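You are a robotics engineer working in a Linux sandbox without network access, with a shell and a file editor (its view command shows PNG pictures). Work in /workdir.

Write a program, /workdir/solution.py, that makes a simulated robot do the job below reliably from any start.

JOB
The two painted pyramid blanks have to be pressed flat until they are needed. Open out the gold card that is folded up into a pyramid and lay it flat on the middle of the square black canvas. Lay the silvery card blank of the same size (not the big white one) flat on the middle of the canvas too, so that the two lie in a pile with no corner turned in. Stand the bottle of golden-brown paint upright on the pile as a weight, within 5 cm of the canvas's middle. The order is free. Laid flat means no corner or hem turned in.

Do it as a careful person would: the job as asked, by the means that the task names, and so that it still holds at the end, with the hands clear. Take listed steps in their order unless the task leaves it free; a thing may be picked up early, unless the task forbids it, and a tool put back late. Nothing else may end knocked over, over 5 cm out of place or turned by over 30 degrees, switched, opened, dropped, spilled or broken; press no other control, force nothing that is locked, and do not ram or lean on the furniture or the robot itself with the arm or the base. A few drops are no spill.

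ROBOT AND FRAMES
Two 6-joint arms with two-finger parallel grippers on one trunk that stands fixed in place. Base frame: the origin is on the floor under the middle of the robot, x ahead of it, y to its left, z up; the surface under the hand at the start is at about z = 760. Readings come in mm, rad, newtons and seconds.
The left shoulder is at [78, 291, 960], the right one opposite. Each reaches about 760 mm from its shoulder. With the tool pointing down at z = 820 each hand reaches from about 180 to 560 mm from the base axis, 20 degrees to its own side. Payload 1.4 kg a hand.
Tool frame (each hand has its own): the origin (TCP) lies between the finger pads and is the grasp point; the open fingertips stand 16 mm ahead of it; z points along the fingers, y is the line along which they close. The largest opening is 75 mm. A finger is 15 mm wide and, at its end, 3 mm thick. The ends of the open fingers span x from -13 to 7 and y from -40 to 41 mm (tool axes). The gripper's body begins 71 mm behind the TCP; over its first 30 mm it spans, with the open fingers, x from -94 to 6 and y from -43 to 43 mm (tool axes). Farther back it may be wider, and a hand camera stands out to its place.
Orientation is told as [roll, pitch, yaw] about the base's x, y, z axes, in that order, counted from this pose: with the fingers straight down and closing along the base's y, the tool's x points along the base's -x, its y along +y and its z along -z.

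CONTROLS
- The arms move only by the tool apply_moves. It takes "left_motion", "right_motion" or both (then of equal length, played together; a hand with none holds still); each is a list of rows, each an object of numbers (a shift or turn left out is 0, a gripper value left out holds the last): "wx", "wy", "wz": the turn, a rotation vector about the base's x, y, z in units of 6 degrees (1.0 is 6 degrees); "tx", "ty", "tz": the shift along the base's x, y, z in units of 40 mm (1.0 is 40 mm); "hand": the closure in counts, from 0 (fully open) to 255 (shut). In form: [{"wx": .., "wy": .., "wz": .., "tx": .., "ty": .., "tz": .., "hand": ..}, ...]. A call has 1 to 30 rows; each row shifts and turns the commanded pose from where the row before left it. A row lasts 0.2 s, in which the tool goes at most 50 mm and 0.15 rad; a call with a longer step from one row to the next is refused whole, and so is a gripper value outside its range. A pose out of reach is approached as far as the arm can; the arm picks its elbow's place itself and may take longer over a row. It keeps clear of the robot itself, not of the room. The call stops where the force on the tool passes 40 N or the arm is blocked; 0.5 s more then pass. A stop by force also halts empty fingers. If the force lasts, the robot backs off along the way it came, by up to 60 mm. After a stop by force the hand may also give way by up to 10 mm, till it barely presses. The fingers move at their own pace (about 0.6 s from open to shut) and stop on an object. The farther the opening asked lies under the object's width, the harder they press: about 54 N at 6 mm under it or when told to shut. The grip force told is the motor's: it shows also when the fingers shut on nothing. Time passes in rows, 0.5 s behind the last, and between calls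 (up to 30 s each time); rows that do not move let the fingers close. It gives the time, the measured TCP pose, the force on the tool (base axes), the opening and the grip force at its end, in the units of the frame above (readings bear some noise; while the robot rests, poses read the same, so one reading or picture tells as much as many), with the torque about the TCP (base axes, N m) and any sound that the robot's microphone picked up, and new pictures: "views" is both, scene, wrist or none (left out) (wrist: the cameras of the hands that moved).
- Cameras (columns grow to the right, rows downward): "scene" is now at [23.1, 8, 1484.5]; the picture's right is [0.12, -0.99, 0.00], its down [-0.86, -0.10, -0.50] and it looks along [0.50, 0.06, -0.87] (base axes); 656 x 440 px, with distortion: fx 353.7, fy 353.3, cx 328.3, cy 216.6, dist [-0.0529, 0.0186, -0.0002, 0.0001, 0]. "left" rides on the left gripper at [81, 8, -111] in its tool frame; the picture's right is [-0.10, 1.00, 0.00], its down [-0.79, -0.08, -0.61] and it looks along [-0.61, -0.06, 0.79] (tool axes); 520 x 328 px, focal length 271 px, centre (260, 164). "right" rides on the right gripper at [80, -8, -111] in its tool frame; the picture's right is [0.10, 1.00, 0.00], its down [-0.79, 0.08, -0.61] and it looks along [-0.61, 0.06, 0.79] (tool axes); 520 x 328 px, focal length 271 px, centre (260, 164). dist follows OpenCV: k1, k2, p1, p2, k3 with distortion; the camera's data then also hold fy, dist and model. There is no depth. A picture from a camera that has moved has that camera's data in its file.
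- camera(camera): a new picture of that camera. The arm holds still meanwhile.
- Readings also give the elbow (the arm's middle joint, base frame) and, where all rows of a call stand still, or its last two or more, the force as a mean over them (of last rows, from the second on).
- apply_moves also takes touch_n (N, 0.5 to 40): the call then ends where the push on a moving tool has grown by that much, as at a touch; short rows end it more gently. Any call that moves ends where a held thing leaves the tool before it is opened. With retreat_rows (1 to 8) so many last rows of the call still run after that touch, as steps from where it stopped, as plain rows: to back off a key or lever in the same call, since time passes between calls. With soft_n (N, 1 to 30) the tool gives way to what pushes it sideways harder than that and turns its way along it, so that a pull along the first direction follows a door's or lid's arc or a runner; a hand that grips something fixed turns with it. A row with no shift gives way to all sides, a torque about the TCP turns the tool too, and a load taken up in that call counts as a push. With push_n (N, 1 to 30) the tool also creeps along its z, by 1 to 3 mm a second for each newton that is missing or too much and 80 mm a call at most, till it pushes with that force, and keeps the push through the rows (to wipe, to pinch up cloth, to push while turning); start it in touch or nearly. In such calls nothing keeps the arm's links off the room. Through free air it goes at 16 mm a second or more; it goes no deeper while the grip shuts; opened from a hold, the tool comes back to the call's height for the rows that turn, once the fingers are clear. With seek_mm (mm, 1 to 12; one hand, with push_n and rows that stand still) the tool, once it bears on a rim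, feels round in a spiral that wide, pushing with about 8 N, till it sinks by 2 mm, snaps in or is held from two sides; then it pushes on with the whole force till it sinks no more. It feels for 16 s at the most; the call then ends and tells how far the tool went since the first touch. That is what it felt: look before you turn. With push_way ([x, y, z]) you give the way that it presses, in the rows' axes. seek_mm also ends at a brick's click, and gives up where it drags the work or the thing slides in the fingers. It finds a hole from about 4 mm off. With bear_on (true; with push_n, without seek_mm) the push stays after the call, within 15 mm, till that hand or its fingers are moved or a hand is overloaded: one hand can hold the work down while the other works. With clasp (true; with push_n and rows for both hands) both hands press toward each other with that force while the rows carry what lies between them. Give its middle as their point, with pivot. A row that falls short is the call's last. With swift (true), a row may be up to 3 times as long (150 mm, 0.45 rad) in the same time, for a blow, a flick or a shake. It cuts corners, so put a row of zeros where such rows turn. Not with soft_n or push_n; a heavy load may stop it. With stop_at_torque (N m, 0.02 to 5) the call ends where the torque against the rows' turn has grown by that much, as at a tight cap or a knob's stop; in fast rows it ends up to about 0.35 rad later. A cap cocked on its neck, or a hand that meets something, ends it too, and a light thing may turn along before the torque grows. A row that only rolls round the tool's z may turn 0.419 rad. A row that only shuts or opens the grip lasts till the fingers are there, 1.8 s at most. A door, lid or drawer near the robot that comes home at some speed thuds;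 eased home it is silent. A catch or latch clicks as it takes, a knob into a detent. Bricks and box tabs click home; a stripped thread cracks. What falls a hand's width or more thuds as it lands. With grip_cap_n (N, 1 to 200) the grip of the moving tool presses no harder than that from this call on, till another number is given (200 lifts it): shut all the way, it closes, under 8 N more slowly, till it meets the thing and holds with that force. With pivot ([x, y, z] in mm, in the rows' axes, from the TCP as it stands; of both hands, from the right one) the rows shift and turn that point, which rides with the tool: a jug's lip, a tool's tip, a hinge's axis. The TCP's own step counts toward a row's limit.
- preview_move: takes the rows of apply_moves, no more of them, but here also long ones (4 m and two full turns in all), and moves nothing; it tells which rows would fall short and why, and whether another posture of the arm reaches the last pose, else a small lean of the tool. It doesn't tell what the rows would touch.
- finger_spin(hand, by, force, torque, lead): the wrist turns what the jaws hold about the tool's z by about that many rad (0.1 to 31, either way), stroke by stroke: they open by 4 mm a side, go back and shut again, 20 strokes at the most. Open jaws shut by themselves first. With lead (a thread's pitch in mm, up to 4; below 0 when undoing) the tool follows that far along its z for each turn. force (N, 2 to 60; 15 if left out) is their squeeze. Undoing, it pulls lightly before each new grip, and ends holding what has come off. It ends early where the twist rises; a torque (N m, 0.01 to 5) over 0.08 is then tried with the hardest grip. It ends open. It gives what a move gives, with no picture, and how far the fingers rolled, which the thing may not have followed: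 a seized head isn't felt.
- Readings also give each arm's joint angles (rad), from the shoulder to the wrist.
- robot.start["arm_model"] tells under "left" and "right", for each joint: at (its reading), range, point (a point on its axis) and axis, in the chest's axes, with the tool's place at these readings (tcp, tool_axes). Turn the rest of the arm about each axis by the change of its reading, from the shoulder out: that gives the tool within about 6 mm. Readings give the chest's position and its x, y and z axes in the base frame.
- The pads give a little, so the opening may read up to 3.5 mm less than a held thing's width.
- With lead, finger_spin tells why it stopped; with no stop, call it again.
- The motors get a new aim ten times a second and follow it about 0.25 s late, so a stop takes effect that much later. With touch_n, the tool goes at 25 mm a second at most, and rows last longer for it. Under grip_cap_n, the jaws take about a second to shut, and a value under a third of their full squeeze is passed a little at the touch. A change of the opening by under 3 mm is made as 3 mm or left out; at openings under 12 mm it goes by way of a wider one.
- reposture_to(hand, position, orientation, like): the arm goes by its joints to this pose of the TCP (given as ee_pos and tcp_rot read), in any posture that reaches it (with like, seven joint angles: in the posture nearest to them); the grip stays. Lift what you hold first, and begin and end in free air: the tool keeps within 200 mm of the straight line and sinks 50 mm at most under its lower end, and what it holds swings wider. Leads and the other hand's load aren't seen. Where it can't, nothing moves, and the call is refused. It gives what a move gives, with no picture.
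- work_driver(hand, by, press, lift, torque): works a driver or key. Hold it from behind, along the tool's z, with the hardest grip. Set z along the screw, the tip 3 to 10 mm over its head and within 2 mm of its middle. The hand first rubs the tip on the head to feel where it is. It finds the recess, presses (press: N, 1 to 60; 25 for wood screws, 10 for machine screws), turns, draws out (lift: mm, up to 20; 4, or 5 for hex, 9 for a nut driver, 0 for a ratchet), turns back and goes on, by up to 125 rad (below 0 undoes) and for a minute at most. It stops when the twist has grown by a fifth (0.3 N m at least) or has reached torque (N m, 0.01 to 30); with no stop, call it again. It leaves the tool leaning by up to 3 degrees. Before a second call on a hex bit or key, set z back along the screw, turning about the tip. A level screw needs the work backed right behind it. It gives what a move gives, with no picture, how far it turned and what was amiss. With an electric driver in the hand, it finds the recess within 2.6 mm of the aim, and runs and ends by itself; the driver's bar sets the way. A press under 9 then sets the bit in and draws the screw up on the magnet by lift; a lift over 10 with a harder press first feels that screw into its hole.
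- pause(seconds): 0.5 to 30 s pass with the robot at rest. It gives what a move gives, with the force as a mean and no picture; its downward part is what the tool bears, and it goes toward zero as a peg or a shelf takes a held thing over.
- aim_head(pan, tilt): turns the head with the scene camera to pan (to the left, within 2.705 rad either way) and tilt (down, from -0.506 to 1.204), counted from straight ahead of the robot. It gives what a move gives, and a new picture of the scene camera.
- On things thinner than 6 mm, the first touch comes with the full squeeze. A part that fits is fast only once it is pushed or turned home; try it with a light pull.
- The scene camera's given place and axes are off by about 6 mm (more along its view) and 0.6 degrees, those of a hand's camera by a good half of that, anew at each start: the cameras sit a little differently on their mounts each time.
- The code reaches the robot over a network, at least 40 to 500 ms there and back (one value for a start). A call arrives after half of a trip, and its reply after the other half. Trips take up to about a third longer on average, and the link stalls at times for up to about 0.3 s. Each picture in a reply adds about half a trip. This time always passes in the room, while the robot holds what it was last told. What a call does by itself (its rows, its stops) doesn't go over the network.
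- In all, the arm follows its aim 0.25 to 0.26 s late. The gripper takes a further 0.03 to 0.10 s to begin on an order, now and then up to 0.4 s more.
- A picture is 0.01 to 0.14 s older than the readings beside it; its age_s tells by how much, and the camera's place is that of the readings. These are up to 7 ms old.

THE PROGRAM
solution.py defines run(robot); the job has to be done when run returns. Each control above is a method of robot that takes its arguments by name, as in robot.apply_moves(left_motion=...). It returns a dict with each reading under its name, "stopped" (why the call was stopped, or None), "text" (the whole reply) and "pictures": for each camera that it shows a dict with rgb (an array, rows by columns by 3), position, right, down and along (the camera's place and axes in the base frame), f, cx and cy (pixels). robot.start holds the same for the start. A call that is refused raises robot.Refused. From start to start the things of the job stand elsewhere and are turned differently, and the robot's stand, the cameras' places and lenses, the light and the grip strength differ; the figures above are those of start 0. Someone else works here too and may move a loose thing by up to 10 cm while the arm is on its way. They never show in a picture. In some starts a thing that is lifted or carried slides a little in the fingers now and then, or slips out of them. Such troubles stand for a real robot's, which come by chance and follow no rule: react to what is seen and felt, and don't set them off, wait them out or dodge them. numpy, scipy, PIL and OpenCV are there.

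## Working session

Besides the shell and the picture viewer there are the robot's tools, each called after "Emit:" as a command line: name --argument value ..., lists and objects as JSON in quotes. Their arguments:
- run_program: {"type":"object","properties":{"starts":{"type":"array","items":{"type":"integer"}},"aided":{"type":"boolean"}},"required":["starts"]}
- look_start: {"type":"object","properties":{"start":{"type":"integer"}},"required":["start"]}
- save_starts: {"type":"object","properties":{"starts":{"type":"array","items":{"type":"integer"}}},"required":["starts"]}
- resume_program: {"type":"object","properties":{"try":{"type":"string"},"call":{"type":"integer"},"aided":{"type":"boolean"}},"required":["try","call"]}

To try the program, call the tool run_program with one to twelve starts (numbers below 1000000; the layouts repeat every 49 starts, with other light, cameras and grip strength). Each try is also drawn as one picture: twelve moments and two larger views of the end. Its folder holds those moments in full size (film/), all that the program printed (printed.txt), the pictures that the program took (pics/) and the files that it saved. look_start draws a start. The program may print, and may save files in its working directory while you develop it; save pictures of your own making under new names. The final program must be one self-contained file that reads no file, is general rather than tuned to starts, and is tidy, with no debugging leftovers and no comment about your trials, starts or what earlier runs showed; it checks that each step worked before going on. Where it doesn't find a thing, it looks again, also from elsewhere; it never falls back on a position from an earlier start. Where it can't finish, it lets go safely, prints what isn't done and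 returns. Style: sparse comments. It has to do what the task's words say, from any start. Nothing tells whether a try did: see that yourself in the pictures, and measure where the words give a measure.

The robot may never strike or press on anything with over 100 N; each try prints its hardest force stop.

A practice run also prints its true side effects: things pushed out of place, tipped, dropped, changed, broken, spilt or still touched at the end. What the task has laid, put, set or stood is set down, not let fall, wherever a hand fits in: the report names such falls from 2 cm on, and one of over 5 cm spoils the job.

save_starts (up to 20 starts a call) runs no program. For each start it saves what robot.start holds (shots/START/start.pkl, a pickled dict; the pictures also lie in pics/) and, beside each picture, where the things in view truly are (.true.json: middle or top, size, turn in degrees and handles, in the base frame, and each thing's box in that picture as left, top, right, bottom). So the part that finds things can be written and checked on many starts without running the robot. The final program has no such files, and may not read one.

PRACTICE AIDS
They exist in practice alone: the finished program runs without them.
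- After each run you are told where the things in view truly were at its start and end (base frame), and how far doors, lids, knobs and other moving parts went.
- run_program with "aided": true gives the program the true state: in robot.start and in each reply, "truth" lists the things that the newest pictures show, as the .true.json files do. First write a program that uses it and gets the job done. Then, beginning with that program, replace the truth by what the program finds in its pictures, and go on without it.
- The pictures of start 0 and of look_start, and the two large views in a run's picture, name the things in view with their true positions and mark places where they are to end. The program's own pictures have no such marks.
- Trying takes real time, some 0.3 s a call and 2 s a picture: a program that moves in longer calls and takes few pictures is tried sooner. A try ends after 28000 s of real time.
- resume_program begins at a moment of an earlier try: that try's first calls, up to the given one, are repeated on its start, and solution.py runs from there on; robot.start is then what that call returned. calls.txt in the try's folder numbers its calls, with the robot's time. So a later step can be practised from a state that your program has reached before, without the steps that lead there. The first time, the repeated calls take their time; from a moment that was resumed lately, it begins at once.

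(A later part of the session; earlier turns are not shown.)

Emit:
run_program --starts '[263,264,265,266,267,268,269,270,271,272,273,274]'

```text
start 263: the program ran to its end; ended at 218 s after 124 calls; force stops 0; side effects: none; picture: runs/094_start263/film.png
truly, at the start (base frame, mm): folded gold pyramid middle [726.0, 92.0, 789.0], its own corners [[602.0, 101.0, 762.0], [601.0, 89.0, 763.0], [789.0, -18.0, 760.0], [795.0, 198.0, 760.0]], 75% lying open; middle of the canvas top [363.0, 39.0, 775.0], turned 126.0 degrees; top silver blank middle [672.0, 89.0, 761.0], its own corners [[774.0, -49.0, 761.0], [828.0, 160.0, 760.0], [615.0, 214.0, 763.0], [557.0, 9.0, 763.0]], 100% lying open; gold paint bottle middle [680.0, -185.0, 807.0], turned 128.0 degrees; black canvas panel middle [363.0, 39.0, 768.0], turned 126.0 degrees; gold paint cap middle [680.0, -185.0, 849.0], turned 128.0 degrees; big white pyramid blank middle [564.0, 386.0, 761.0], its own corners [[425.0, 544.0, 762.0], [361.0, 284.0, 761.0], [656.0, 236.0, 764.0], [698.0, 495.0, 765.0]], 100% lying open; dial middle [290.0, -520.0, 808.0], turned to 0.0 degrees (shut 0.0, open 355.0); kitchen timer middle [290.0, -520.0, 777.0], turned 100.0 degrees
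truly, at the end (base frame, mm): folded gold pyramid middle [361.0, 39.0, 777.0], its own corners [[196.0, 11.0, 776.0], [360.0, -129.0, 778.0], [499.0, 35.0, 781.0], [335.0, 174.0, 781.0]], 100% lying open; middle of the canvas top [363.0, 39.0, 775.0], turned 126.0 degrees; top silver blank middle [355.0, 35.0, 777.0], its own corners [[525.0, 10.0, 777.0], [413.0, 196.0, 778.0], [226.0, 81.0, 778.0], [332.0, -103.0, 779.0]], 100% lying open; gold paint bottle middle [351.0, 35.0, 824.0], turned 169.0 degrees; dial middle [290.0, -520.0, 808.0], turned to 0.0 degrees (shut 0.0, open 355.0); kitchen timer middle [290.0, -520.0, 777.0], turned 100.0 degrees; small spray bottle middle [310.0, -670.0, 872.0], turned 110.0 degrees; brush rinsing jar middle [450.0, -550.0, 807.0], turned 90.0 degrees; big white pyramid blank middle [564.0, 386.0, 761.0], its own corners [[425.0, 544.0, 762.0], [361.0, 284.0, 761.0], [656.0, 236.0, 764.0], [698.0, 495.0, 765.0]], 100% lying open; dish of white glue middle [515.0, 675.0, 774.0], turned 90.0 degrees; dish of gold paint middle [590.0, -430.0, 774.0], turned 90.0 degrees; sponge middle [550.0, -660.0, 775.0]
truly, parts that move: dial turns from 0 (shut) to 355 (open) degrees: 0 at the start, 0 to 0 on the way, 0 at the end
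Done.

start 264: the program ran to its end; ended at 295 s after 152 calls; force stops 0; side effects: none; picture: runs/094_start264/film.png
truly, at the start (base frame, mm): folded gold pyramid middle [676.0, 192.0, 789.0], its own corners [[552.0, 202.0, 762.0], [551.0, 189.0, 763.0], [739.0, 82.0, 760.0], [745.0, 298.0, 760.0]], 75% lying open; middle of the canvas top [366.0, 4.0, 775.0], turned 90.0 degrees; top silver blank middle [622.0, 189.0, 761.0], its own corners [[724.0, 51.0, 761.0], [778.0, 260.0, 760.0], [565.0, 314.0, 763.0], [507.0, 109.0, 763.0]], 100% lying open; gold paint bottle middle [629.0, -228.0, 807.0], turned 117.0 degrees; black canvas panel middle [366.0, 4.0, 768.0], turned 90.0 degrees; dial middle [240.0, -420.0, 808.0], turned to 0.0 degrees (shut 0.0, open 355.0); kitchen timer middle [240.0, -420.0, 777.0], turned 100.0 degrees; gold paint cap middle [629.0, -228.0, 849.0], turned 117.0 degrees; dish of gold paint middle [540.0, -330.0, 774.0], turned 90.0 degrees; brush rinsing jar middle [400.0, -450.0, 807.0], turned 90.0 degrees; dish of silver paint middle [640.0, -330.0, 774.0], turned 90.0 degrees
truly, at the end (base frame, mm): folded gold pyramid middle [377.0, 19.0, 778.0], its own corners [[208.0, 22.0, 777.0], [344.0, -146.0, 779.0], [511.0, -10.0, 781.0], [376.0, 157.0, 783.0]], 100% lying open; middle of the canvas top [366.0, 4.0, 775.0], turned 89.0 degrees; top silver blank middle [367.0, 12.0, 776.0], its own corners [[532.0, -35.0, 777.0], [446.0, 164.0, 778.0], [245.0, 75.0, 778.0], [326.0, -122.0, 779.0]], 100% lying open; gold paint bottle middle [370.0, -5.0, 824.0], turned 155.0 degrees; small spray bottle middle [260.0, -570.0, 872.0], turned 110.0 degrees; dial middle [240.0, -420.0, 808.0], turned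 to 0.0 degrees (shut 0.0, open 355.0); kitchen timer middle [240.0, -420.0, 777.0], turned 100.0 degrees; brush rinsing jar middle [400.0, -450.0, 807.0], turned 90.0 degrees; sponge middle [500.0, -560.0, 775.0]; big white pyramid blank middle [514.0, 486.0, 761.0], its own corners [[375.0, 644.0, 762.0], [311.0, 384.0, 761.0], [606.0, 336.0, 764.0], [648.0, 595.0, 765.0]], 100% lying open; dish of gold paint middle [540.0, -330.0, 774.0], turned 90.0 degrees
truly, parts that move: dial turns from 0 (shut) to 355 (open) degrees: 0 at the start, 0 to 0 on the way, 0 at the end
Trouble: the silver card's corner was missed
Done.

start 265: the program ran to its end; ended at 218 s after 115 calls; force stops 0; side effects: none; picture: runs/094_start265/film.png
truly, at the start (base frame, mm): folded gold pyramid middle [676.0, 92.0, 792.0], its own corners [[553.0, 100.0, 767.0], [553.0, 91.0, 767.0], [739.0, -18.0, 762.0], [745.0, 198.0, 762.0]], 73% lying open; middle of the canvas top [344.0, 28.0, 775.0], turned 95.0 degrees; top silver blank middle [622.0, 89.0, 764.0], its own corners [[724.0, -49.0, 764.0], [778.0, 160.0, 761.0], [565.0, 214.0, 767.0], [508.0, 9.0, 766.0]], 100% lying open; gold paint bottle middle [497.0, -301.0, 807.0], turned -63.0 degrees; black canvas panel middle [344.0, 28.0, 768.0], turned 95.0 degrees; gold paint cap middle [497.0, -301.0, 849.0], turned -63.0 degrees; dial middle [240.0, -520.0, 808.0], turned to 0.0 degrees (shut 0.0, open 355.0); kitchen timer middle [240.0, -520.0, 777.0], turned 100.0 degrees; dish of gold paint middle [540.0, -430.0, 774.0], turned 90.0 degrees
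truly, at the end (base frame, mm): folded gold pyramid middle [344.0, 30.0, 777.0], its own corners [[177.0, 10.0, 778.0], [334.0, -138.0, 779.0], [482.0, 18.0, 781.0], [326.0, 166.0, 782.0]], 100% lying open; middle of the canvas top [344.0, 28.0, 775.0], turned 95.0 degrees; top silver blank middle [333.0, 24.0, 776.0], its own corners [[504.0, 10.0, 777.0], [382.0, 189.0, 777.0], [202.0, 63.0, 778.0], [318.0, -115.0, 779.0]], 100% lying open; gold paint bottle middle [339.0, 19.0, 824.0], turned -11.0 degrees; dial middle [240.0, -520.0, 808.0], turned to 0.0 degrees (shut 0.0, open 355.0); kitchen timer middle [240.0, -520.0, 777.0], turned 100.0 degrees; small spray bottle middle [260.0, -670.0, 872.0], turned 110.0 degrees; brush rinsing jar middle [400.0, -550.0, 807.0], turned 90.0 degrees; big white pyramid blank middle [514.0, 386.0, 761.0], its own corners [[375.0, 544.0, 762.0], [311.0, 284.0, 761.0], [606.0, 236.0, 764.0], [648.0, 495.0, 765.0]], 100% lying open; dish of gold paint middle [540.0, -430.0, 774.0], turned 90.0 degrees; dish of white glue middle [465.0, 675.0, 774.0], turned 90.0 degrees; sponge middle [500.0, -660.0, 775.0]
truly, parts that move: dial turns from 0 (shut) to 355 (open) degrees: 0 at the start, 0 to 0 on the way, 0 at the end
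Done.

start 266: the program ran to its end; ended at 261 s after 127 calls; force stops 0; side effects: none; picture: runs/094_start266/film.png
truly, at the start (base frame, mm): folded gold pyramid middle [726.0, 192.0, 792.0], its own corners [[603.0, 200.0, 767.0], [603.0, 191.0, 767.0], [789.0, 82.0, 762.0], [795.0, 298.0, 762.0]], 73% lying open; middle of the canvas top [352.0, -2.0, 775.0], turned -176.0 degrees; top silver blank middle [672.0, 189.0, 764.0], its own corners [[774.0, 51.0, 764.0], [828.0, 260.0, 761.0], [615.0, 314.0, 767.0], [558.0, 109.0, 766.0]], 100% lying open; gold paint bottle middle [734.0, -167.0, 807.0], turned 137.0 degrees; black canvas panel middle [352.0, -2.0, 768.0], turned -176.0 degrees; dial middle [290.0, -420.0, 808.0], turned to 0.0 degrees (shut 0.0, open 355.0); kitchen timer middle [290.0, -420.0, 777.0], turned 100.0 degrees
truly, at the end (base frame, mm): folded gold pyramid middle [357.0, 4.0, 778.0], its own corners [[191.0, 30.0, 779.0], [302.0, -155.0, 780.0], [487.0, -44.0, 781.0], [376.0, 140.0, 782.0]], 100% lying open; middle of the canvas top [352.0, -2.0, 775.0], turned -176.0 degrees; top silver blank middle [347.0, -6.0, 776.0], its own corners [[513.0, -49.0, 777.0], [423.0, 148.0, 777.0], [224.0, 54.0, 778.0], [309.0, -141.0, 779.0]], 100% lying open; gold paint bottle middle [342.0, -8.0, 824.0], turned 172.0 degrees; small spray bottle trigger middle [321.0, -599.0, 940.0], turned to -0.0 degrees (shut 0.0, open 20.0); small spray bottle middle [310.0, -570.0, 872.0], turned 110.0 degrees; dial middle [290.0, -420.0, 808.0], turned to 0.0 degrees (shut 0.0, open 355.0); kitchen timer middle [290.0, -420.0, 777.0], turned 100.0 degrees; brush rinsing jar middle [450.0, -450.0, 807.0], turned 90.0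 degrees; sponge middle [550.0, -560.0, 775.0]; big white pyramid blank middle [564.0, 486.0, 761.0], its own corners [[425.0, 644.0, 762.0], [361.0, 384.0, 761.0], [656.0, 336.0, 764.0], [698.0, 595.0, 765.0]], 100% lying open
truly, parts that move: dial turns from 0 (shut) to 355 (open) degrees: 0 at the start, 0 to 0 on the way, 0 at the end; small spray bottle trigger turns from 0 (shut) to 20 (open) degrees: -0 at the start, -0 to -0 on the way, -0 at the end
Done.

start 267: the program ran to its end; ended at 257 s after 133 calls; force stops 0; side effects: none; picture: runs/094_start267/film.png
truly, at the start (base frame, mm): folded gold pyramid middle [676.0, 142.0, 792.0], its own corners [[553.0, 150.0, 767.0], [553.0, 141.0, 767.0], [739.0, 32.0, 762.0], [745.0, 248.0, 762.0]], 73% lying open; middle of the canvas top [291.0, 23.0, 775.0], turned 120.0 degrees; top silver blank middle [622.0, 139.0, 764.0], its own corners [[724.0, 1.0, 764.0], [778.0, 210.0, 761.0], [565.0, 264.0, 767.0], [508.0, 59.0, 766.0]], 100% lying open; gold paint bottle middle [389.0, -265.0, 807.0], turned -115.0 degrees; gold paint cap middle [389.0, -265.0, 849.0], turned -115.0 degrees; black canvas panel middle [291.0, 23.0, 768.0], turned 120.0 degrees; dial middle [240.0, -470.0, 808.0], turned to 0.0 degrees (shut 0.0, open 355.0); dish of gold paint middle [540.0, -380.0, 774.0], turned 90.0 degrees; kitchen timer middle [240.0, -470.0, 777.0], turned 100.0 degrees; brush rinsing jar middle [400.0, -500.0, 807.0], turned 90.0 degrees
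truly, at the end (base frame, mm): folded gold pyramid middle [281.0, 26.0, 777.0], its own corners [[116.0, -9.0, 778.0], [287.0, -142.0, 779.0], [419.0, 28.0, 781.0], [249.0, 160.0, 781.0]], 100% lying open; middle of the canvas top [291.0, 23.0, 775.0], turned 120.0 degrees; top silver blank middle [273.0, 19.0, 777.0], its own corners [[445.0, 22.0, 777.0], [305.0, 187.0, 778.0], [139.0, 44.0, 778.0], [272.0, -121.0, 779.0]], 100% lying open; gold paint bottle middle [273.0, 27.0, 824.0], turned -70.0 degrees; small spray bottle trigger middle [271.0, -649.0, 940.0], turned to -0.0 degrees (shut 0.0, open 20.0); dial middle [240.0, -470.0, 808.0], turned to 0.0 degrees (shut 0.0, open 355.0); small spray bottle middle [260.0, -620.0, 872.0], turned 110.0 degrees; kitchen timer middle [240.0, -470.0, 777.0], turned 100.0 degrees; brush rinsing jar middle [400.0, -500.0, 807.0], turned 90.0 degrees; big white pyramid blank middle [514.0, 436.0, 761.0], its own corners [[375.0, 594.0, 762.0], [311.0, 334.0, 761.0], [606.0, 286.0, 764.0], [648.0, 545.0, 765.0]], 100% lying open; sponge middle [500.0, -610.0, 775.0]; dish of gold paint middle [540.0, -380.0, 774.0], turned 90.0 degrees; dish of white glue middle [465.0, 725.0, 774.0], turned 90.0 degrees
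truly, parts that move: dial turns from 0 (shut) to 355 (open) degrees: 0 at the start, 0 to 0 on the way, 0 at the end; small spray bottle trigger turns from 0 (shut) to 20 (open) degrees: -0 at the start, -0 to -0 on the way, -0 at the end
Done.

start 268: the program ran to its end; ended at 252 s after 135 calls; force stops 0; side effects: none; picture: runs/094_start268/film.png
truly, at the start (base frame, mm): folded gold pyramid middle [676.0, 92.0, 792.0], its own corners [[553.0, 100.0, 767.0], [553.0, 91.0, 767.0], [739.0, -18.0, 762.0], [745.0, 198.0, 762.0]], 73% lying open; middle of the canvas top [293.0, 40.0, 775.0], turned 165.0 degrees; top silver blank middle [622.0, 89.0, 764.0], its own corners [[724.0, -49.0, 764.0], [778.0, 160.0, 761.0], [565.0, 213.0, 767.0], [508.0, 9.0, 766.0]], 100% lying open; gold paint bottle middle [392.0, -249.0, 807.0], turned -87.0 degrees; black canvas panel middle [293.0, 40.0, 768.0], turned 165.0 degrees; gold paint cap middle [392.0, -249.0, 849.0], turned -87.0 degrees
truly, at the end (base frame, mm): folded gold pyramid middle [285.0, 47.0, 777.0], its own corners [[149.0, -53.0, 777.0], [359.0, -104.0, 779.0], [410.0, 105.0, 780.0], [201.0, 156.0, 782.0]], 100% lying open; middle of the canvas top [293.0, 40.0, 775.0], turned 165.0 degrees; top silver blank middle [284.0, 42.0, 776.0], its own corners [[442.0, 107.0, 777.0], [252.0, 210.0, 778.0], [149.0, 17.0, 778.0], [333.0, -89.0, 779.0]], 100% lying open; gold paint bottle middle [291.0, 34.0, 824.0], turned -42.0 degrees; dial middle [240.0, -520.0, 808.0], turned to 0.0 degrees (shut 0.0, open 355.0); kitchen timer middle [240.0, -520.0, 777.0], turned 100.0 degrees; small spray bottle middle [260.0, -670.0, 872.0], turned 110.0 degrees; brush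 rinsing jar middle [400.0, -550.0, 807.0], turned 90.0 degrees; big white pyramid blank middle [514.0, 386.0, 761.0], its own corners [[376.0, 544.0, 762.0], [311.0, 284.0, 761.0], [606.0, 236.0, 764.0], [648.0, 495.0, 765.0]], 100% lying open; dish of gold paint middle [540.0, -430.0, 774.0], turned 90.0 degrees; dish of white glue middle [465.0, 675.0, 774.0], turned 90.0 degrees; sponge middle [500.0, -660.0, 775.0]
truly, parts that move: dial turns from 0 (shut) to 355 (open) degrees: 0 at the start, 0 to 0 on the way, 0 at the end; small spray bottle trigger turns from 0 (shut) to 20 (open) degrees: -0 at the start, -0 to -0 on the way, -0 at the end
Done.

start 269: the program ran to its end; ended at 216 s after 125 calls; force stops 0; side effects: none; picture: runs/094_start269/film.png
truly, at the start (base frame, mm): folded gold pyramid middle [676.0, 92.0, 792.0], its own corners [[553.0, 100.0, 767.0], [553.0, 91.0, 767.0], [739.0, -18.0, 762.0], [745.0, 198.0, 762.0]], 73% lying open; middle of the canvas top [285.0, -6.0, 775.0], turned -19.0 degrees; top silver blank middle [622.0, 89.0, 764.0], its own corners [[724.0, -49.0, 764.0], [778.0, 160.0, 761.0], [565.0, 214.0, 767.0], [508.0, 9.0, 766.0]], 100% lying open; gold paint bottle middle [522.0, -220.0, 807.0], turned -176.0 degrees; black canvas panel middle [285.0, -6.0, 768.0], turned -19.0 degrees; gold paint cap middle [522.0, -220.0, 849.0], turned -176.0 degrees; big white pyramid blank middle [514.0, 386.0, 761.0], its own corners [[375.0, 544.0, 762.0], [311.0, 284.0, 761.0], [606.0, 236.0, 764.0], [648.0, 495.0, 765.0]], 100% lying open; dial middle [240.0, -520.0, 808.0], turned to 0.0 degrees (shut 0.0, open 355.0); dish of gold paint middle [540.0, -430.0, 774.0], turned 90.0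 degrees
truly, at the end (base frame, mm): folded gold pyramid middle [279.0, -11.0, 777.0], its own corners [[120.0, -67.0, 776.0], [306.0, -177.0, 778.0], [415.0, 8.0, 781.0], [230.0, 118.0, 781.0]], 100% lying open; middle of the canvas top [285.0, -6.0, 775.0], turned -19.0 degrees; top silver blank middle [272.0, -11.0, 777.0], its own corners [[443.0, -2.0, 777.0], [298.0, 159.0, 778.0], [136.0, 11.0, 778.0], [276.0, -150.0, 779.0]], 100% lying open; gold paint bottle middle [268.0, -2.0, 824.0], turned -132.0 degrees; dial middle [240.0, -520.0, 808.0], turned to 0.0 degrees (shut 0.0, open 355.0); small spray bottle middle [260.0, -670.0, 872.0], turned 110.0 degrees; kitchen timer middle [240.0, -520.0, 777.0], turned 100.0 degrees; brush rinsing jar middle [400.0, -550.0, 807.0], turned 90.0 degrees; big white pyramid blank middle [514.0, 386.0, 761.0], its own corners [[375.0, 544.0, 762.0], [311.0, 284.0, 761.0], [606.0, 236.0, 764.0], [648.0, 495.0, 765.0]], 100% lying open; dish of gold paint middle [540.0, -430.0, 774.0], turned 90.0 degrees; dish of white glue middle [465.0, 675.0, 774.0], turned 90.0 degrees; sponge middle [500.0, -660.0, 775.0]
truly, parts that move: dial turns from 0 (shut) to 355 (open) degrees: 0 at the start, 0 to 0 on the way, 0 at the end
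Done.

start 270: the program ran to its end; ended at 206 s after 124 calls; force stops 0; side effects: none; picture: runs/094_start270/film.png
truly, at the start (base frame, mm): folded gold pyramid middle [726.0, 192.0, 789.0], its own corners [[602.0, 202.0, 762.0], [601.0, 189.0, 763.0], [789.0, 82.0, 760.0], [795.0, 298.0, 760.0]], 75% lying open; middle of the canvas top [367.0, 32.0, 775.0], turned -115.0 degrees; top silver blank middle [672.0, 189.0, 761.0], its own corners [[774.0, 51.0, 761.0], [828.0, 260.0, 760.0], [615.0, 314.0, 763.0], [557.0, 109.0, 763.0]], 100% lying open; black canvas panel middle [367.0, 32.0, 768.0], turned -115.0 degrees; dial middle [290.0, -420.0, 808.0], turned to 0.0 degrees (shut 0.0, open 355.0); kitchen timer middle [290.0, -420.0, 777.0], turned 100.0 degrees
truly, at the end (base frame, mm): folded gold pyramid middle [362.0, 34.0, 778.0], its own corners [[196.0, 11.0, 779.0], [356.0, -134.0, 780.0], [500.0, 26.0, 781.0], [340.0, 170.0, 781.0]], 100% lying open; middle of the canvas top [367.0, 32.0, 775.0], turned -115.0 degrees; top silver blank middle [360.0, 27.0, 776.0], its own corners [[532.0, 35.0, 777.0], [388.0, 197.0, 777.0], [225.0, 50.0, 778.0], [363.0, -113.0, 779.0]], 100% lying open; gold paint bottle middle [359.0, 23.0, 824.0], turned -101.0 degrees; small spray bottle middle [310.0, -570.0, 872.0], turned 110.0 degrees; dial middle [290.0, -420.0, 808.0], turned to 0.0 degrees (shut 0.0, open 355.0); kitchen timer middle [290.0, -420.0, 777.0], turned 100.0 degrees; brush rinsing jar middle [450.0, -450.0, 807.0], turned 90.0 degrees; sponge middle [550.0, -560.0, 775.0]; big white pyramid blank middle [564.0, 486.0, 761.0], its own corners [[425.0, 644.0, 762.0], [361.0, 384.0, 761.0], [656.0,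 336.0, 764.0], [698.0, 595.0, 765.0]], 100% lying open; dish of gold paint middle [590.0, -330.0, 774.0], turned 90.0 degrees
truly, parts that move: dial turns from 0 (shut) to 355 (open) degrees: 0 at the start, 0 to 0 on the way, 0 at the end
Done.

start 271: the program ran to its end; ended at 226 s after 134 calls; force stops 0; side effects: none; picture: runs/094_start271/film.png
truly, at the start (base frame, mm): folded gold pyramid middle [726.0, 192.0, 792.0], its own corners [[603.0, 200.0, 767.0], [603.0, 191.0, 767.0], [789.0, 82.0, 762.0], [795.0, 298.0, 762.0]], 73% lying open; middle of the canvas top [339.0, -18.0, 775.0], turned -7.0 degrees; top silver blank middle [672.0, 189.0, 764.0], its own corners [[774.0, 51.0, 764.0], [828.0, 260.0, 761.0], [615.0, 314.0, 767.0], [558.0, 109.0, 766.0]], 100% lying open; gold paint bottle middle [591.0, -220.0, 807.0], turned 99.0 degrees; black canvas panel middle [339.0, -18.0, 768.0], turned -7.0 degrees; gold paint cap middle [591.0, -220.0, 849.0], turned 99.0 degrees; dial middle [290.0, -420.0, 808.0], turned to 0.0 degrees (shut 0.0, open 355.0); kitchen timer middle [290.0, -420.0, 777.0], turned 100.0 degrees; brush rinsing jar middle [450.0, -450.0, 807.0], turned 90.0 degrees; dish of gold paint middle [590.0, -330.0, 774.0], turned 90.0 degrees
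truly, at the end (base frame, mm): folded gold pyramid middle [353.0, -19.0, 777.0], its own corners [[202.0, -94.0, 776.0], [400.0, -180.0, 777.0], [486.0, 17.0, 781.0], [289.0, 103.0, 782.0]], 100% lying open; middle of the canvas top [339.0, -18.0, 775.0], turned -7.0 degrees; top silver blank middle [332.0, -26.0, 777.0], its own corners [[502.0, -13.0, 777.0], [354.0, 145.0, 778.0], [196.0, -8.0, 779.0], [339.0, -165.0, 780.0]], 100% lying open; gold paint bottle middle [347.0, -30.0, 824.0], turned 137.0 degrees; small spray bottle middle [310.0, -570.0, 872.0], turned 110.0 degrees; dial middle [290.0, -420.0, 808.0], turned to 0.0 degrees (shut 0.0, open 355.0); kitchen timer middle [290.0, -420.0, 777.0], turned 100.0 degrees; brush rinsing jar middle [450.0, -450.0, 807.0], turned 90.0 degrees; sponge middle [550.0, -560.0, 775.0]; big white pyramid blank middle [564.0, 486.0, 761.0], its own corners [[425.0, 644.0, 762.0], [361.0, 384.0, 761.0], [656.0, 336.0, 764.0], [698.0, 595.0, 765.0]], 100% lying open
truly, parts that move: dial turns from 0 (shut) to 355 (open) degrees: 0 at the start, 0 to 0 on the way, 0 at the end
Done.

start 272: the program ran to its end; ended at 225 s after 137 calls; force stops 0; side effects: none; picture: runs/094_start272/film.png
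truly, at the start (base frame, mm): folded gold pyramid middle [726.0, 142.0, 792.0], its own corners [[603.0, 150.0, 767.0], [603.0, 141.0, 767.0], [789.0, 32.0, 762.0], [795.0, 248.0, 762.0]], 73% lying open; middle of the canvas top [387.0, 55.0, 775.0], turned -179.0 degrees; top silver blank middle [672.0, 139.0, 764.0], its own corners [[774.0, 1.0, 764.0], [828.0, 210.0, 761.0], [615.0, 264.0, 767.0], [558.0, 59.0, 766.0]], 100% lying open; gold paint bottle middle [749.0, -196.0, 807.0], turned 7.0 degrees; black canvas panel middle [387.0, 55.0, 768.0], turned -179.0 degrees; dial middle [290.0, -470.0, 808.0], turned to 0.0 degrees (shut 0.0, open 355.0)
truly, at the end (base frame, mm): folded gold pyramid middle [390.0, 49.0, 777.0], its own corners [[223.0, 73.0, 778.0], [337.0, -110.0, 779.0], [520.0, 4.0, 782.0], [406.0, 186.0, 781.0]], 100% lying open; middle of the canvas top [387.0, 55.0, 775.0], turned -179.0 degrees; top silver blank middle [376.0, 45.0, 777.0], its own corners [[538.0, -13.0, 777.0], [466.0, 191.0, 777.0], [259.0, 116.0, 778.0], [326.0, -86.0, 779.0]], 100% lying open; gold paint bottle middle [376.0, 54.0, 824.0], turned 46.0 degrees; small spray bottle trigger middle [321.0, -649.0, 940.0], turned to -0.0 degrees (shut 0.0, open 20.0); dial middle [290.0, -470.0, 808.0], turned to 0.0 degrees (shut 0.0, open 355.0); small spray bottle middle [310.0, -620.0, 872.0], turned 110.0 degrees; kitchen timer middle [290.0, -470.0, 777.0], turned 100.0 degrees; brush rinsing jar middle [450.0, -500.0, 807.0], turned 90.0 degrees; big white pyramid blank middle [564.0, 436.0, 761.0], its own corners [[425.0, 594.0, 762.0], [361.0, 334.0, 761.0], [656.0, 286.0, 764.0], [698.0, 545.0, 765.0]], 100% lying open; sponge middle [550.0, -610.0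, 775.0]; dish of gold paint middle [590.0, -380.0, 774.0], turned 90.0 degrees
truly, parts that move: dial turns from 0 (shut) to 355 (open) degrees: 0 at the start, 0 to 0 on the way, 0 at the end; small spray bottle trigger turns from 0 (shut) to 20 (open) degrees: -0 at the start, -0 to -0 on the way, -0 at the end
Done.

start 273: the program ran to its end; ended at 284 s after 146 calls; force stops 0; side effects: none; picture: runs/094_start273/film.png
truly, at the start (base frame, mm): folded gold pyramid middle [726.0, 142.0, 792.0], its own corners [[603.0, 150.0, 767.0], [603.0, 141.0, 767.0], [789.0, 32.0, 762.0], [795.0, 248.0, 762.0]], 73% lying open; middle of the canvas top [343.0, 76.0, 775.0], turned 149.0 degrees; top silver blank middle [672.0, 139.0, 764.0], its own corners [[774.0, 1.0, 764.0], [828.0, 210.0, 761.0], [615.0, 263.0, 767.0], [558.0, 59.0, 766.0]], 100% lying open; gold paint bottle middle [738.0, -156.0, 807.0], turned 73.0 degrees; black canvas panel middle [343.0, 76.0, 768.0], turned 149.0 degrees; big white pyramid blank middle [564.0, 436.0, 761.0], its own corners [[426.0, 594.0, 762.0], [361.0, 334.0, 761.0], [656.0, 286.0, 764.0], [698.0, 545.0, 765.0]], 100% lying open; dial middle [290.0, -470.0, 808.0], turned to 0.0 degrees (shut 0.0, open 355.0)
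truly, at the end (base frame, mm): folded gold pyramid middle [339.0, 71.0, 778.0], its own corners [[176.0, 28.0, 778.0], [352.0, -97.0, 779.0], [476.0, 79.0, 782.0], [301.0, 204.0, 780.0]], 100% lying open; middle of the canvas top [343.0, 76.0, 775.0], turned 149.0 degrees; top silver blank middle [333.0, 70.0, 776.0], its own corners [[504.0, 87.0, 777.0], [351.0, 241.0, 778.0], [197.0, 85.0, 778.0], [344.0, -70.0, 779.0]], 100% lying open; gold paint bottle middle [324.0, 77.0, 824.0], turned 112.0 degrees; small spray bottle trigger middle [320.0, -649.0, 940.0], turned to -0.0 degrees (shut 0.0, open 20.0); dial middle [290.0, -470.0, 808.0], turned to 0.0 degrees (shut 0.0, open 355.0); small spray bottle middle [310.0, -620.0, 872.0], turned 110.0 degrees; kitchen timer middle [290.0, -470.0, 777.0], turned 100.0 degrees; brush rinsing jar middle [450.0, -500.0, 807.0], turned 90.0 degrees; sponge middle [550.0, -610.0, 775.0]; big white pyramid blank middle [564.0, 436.0, 761.0], its own corners [[426.0, 594.0, 762.0], [361.0, 334.0, 761.0], [656.0, 286.0, 764.0], [698.0, 545.0, 765.0]], 100% lying open; dish of gold paint middle [590.0, -380.0, 774.0], turned 90.0 degrees; gold paint cap middle [324.0, 77.0, 866.0], turned 112.0 degrees
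truly, parts that move: dial turns from 0 (shut) to 355 (open) degrees: 0 at the start, 0 to 0 on the way, 0 at the end; small spray bottle trigger turns from 0 (shut) to 20 (open) degrees: -0 at the start, -0 to -0 on the way, -0 at the end
Done.

start 274: the program ran to its end; ended at 215 s after 130 calls; force stops 0; side effects: none; picture: runs/094_start274/film.png
truly, at the start (base frame, mm): folded gold pyramid middle [726.0, 192.0, 792.0], its own corners [[603.0, 200.0, 767.0], [603.0, 191.0, 767.0], [789.0, 82.0, 762.0], [795.0, 298.0, 762.0]], 73% lying open; middle of the canvas top [387.0, 130.0, 775.0], turned -103.0 degrees; top silver blank middle [672.0, 189.0, 764.0], its own corners [[774.0, 51.0, 764.0], [828.0, 260.0, 761.0], [615.0, 314.0, 767.0], [558.0, 109.0, 766.0]], 100% lying open; black canvas panel middle [387.0, 130.0, 768.0], turned -103.0 degrees; dial middle [290.0, -420.0, 808.0], turned to 0.0 degrees (shut 0.0, open 355.0); kitchen timer middle [290.0, -420.0, 777.0], turned 100.0 degrees; big white pyramid blank middle [564.0, 486.0, 761.0], its own corners [[425.0, 644.0, 762.0], [361.0, 384.0, 761.0], [656.0, 336.0, 764.0], [698.0, 595.0, 765.0]], 100% lying open
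truly, at the end (base frame, mm): folded gold pyramid middle [387.0, 135.0, 778.0], its own corners [[230.0, 74.0, 778.0], [419.0, -30.0, 779.0], [523.0, 158.0, 781.0], [334.0, 262.0, 782.0]], 100% lying open; middle of the canvas top [387.0, 130.0, 775.0], turned -103.0 degrees; top silver blank middle [386.0, 123.0, 776.0], its own corners [[554.0, 154.0, 777.0], [391.0, 295.0, 777.0], [249.0, 127.0, 778.0], [407.0, -15.0, 779.0]], 100% lying open; gold paint bottle middle [390.0, 108.0, 824.0], turned 10.0 degrees; small spray bottle middle [310.0, -570.0, 872.0], turned 110.0 degrees; dial middle [290.0, -420.0, 808.0], turned to 0.0 degrees (shut 0.0, open 355.0); kitchen timer middle [290.0, -420.0, 777.0], turned 100.0 degrees; brush rinsing jar middle [450.0, -450.0, 807.0], turned 90.0 degrees; sponge middle [550.0, -560.0, 775.0]; big white pyramid blank middle [564.0, 486.0, 761.0], its own corners [[425.0, 644.0, 762.0], [361.0, 384.0, 761.0], [656.0, 336.0, 764.0], [698.0, 595.0, 765.0]], 100% lying open; gold paint cap middle [390.0, 108.0, 866.0], turned 10.0 degrees; dish of gold paint middle [590.0, -330.0, 774.0], turned 90.0 degrees
truly, parts that move: dial turns from 0 (shut) to 355 (open) degrees: 0 at the start, 0 to 0 on the way, 0 at the end
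Done.
```

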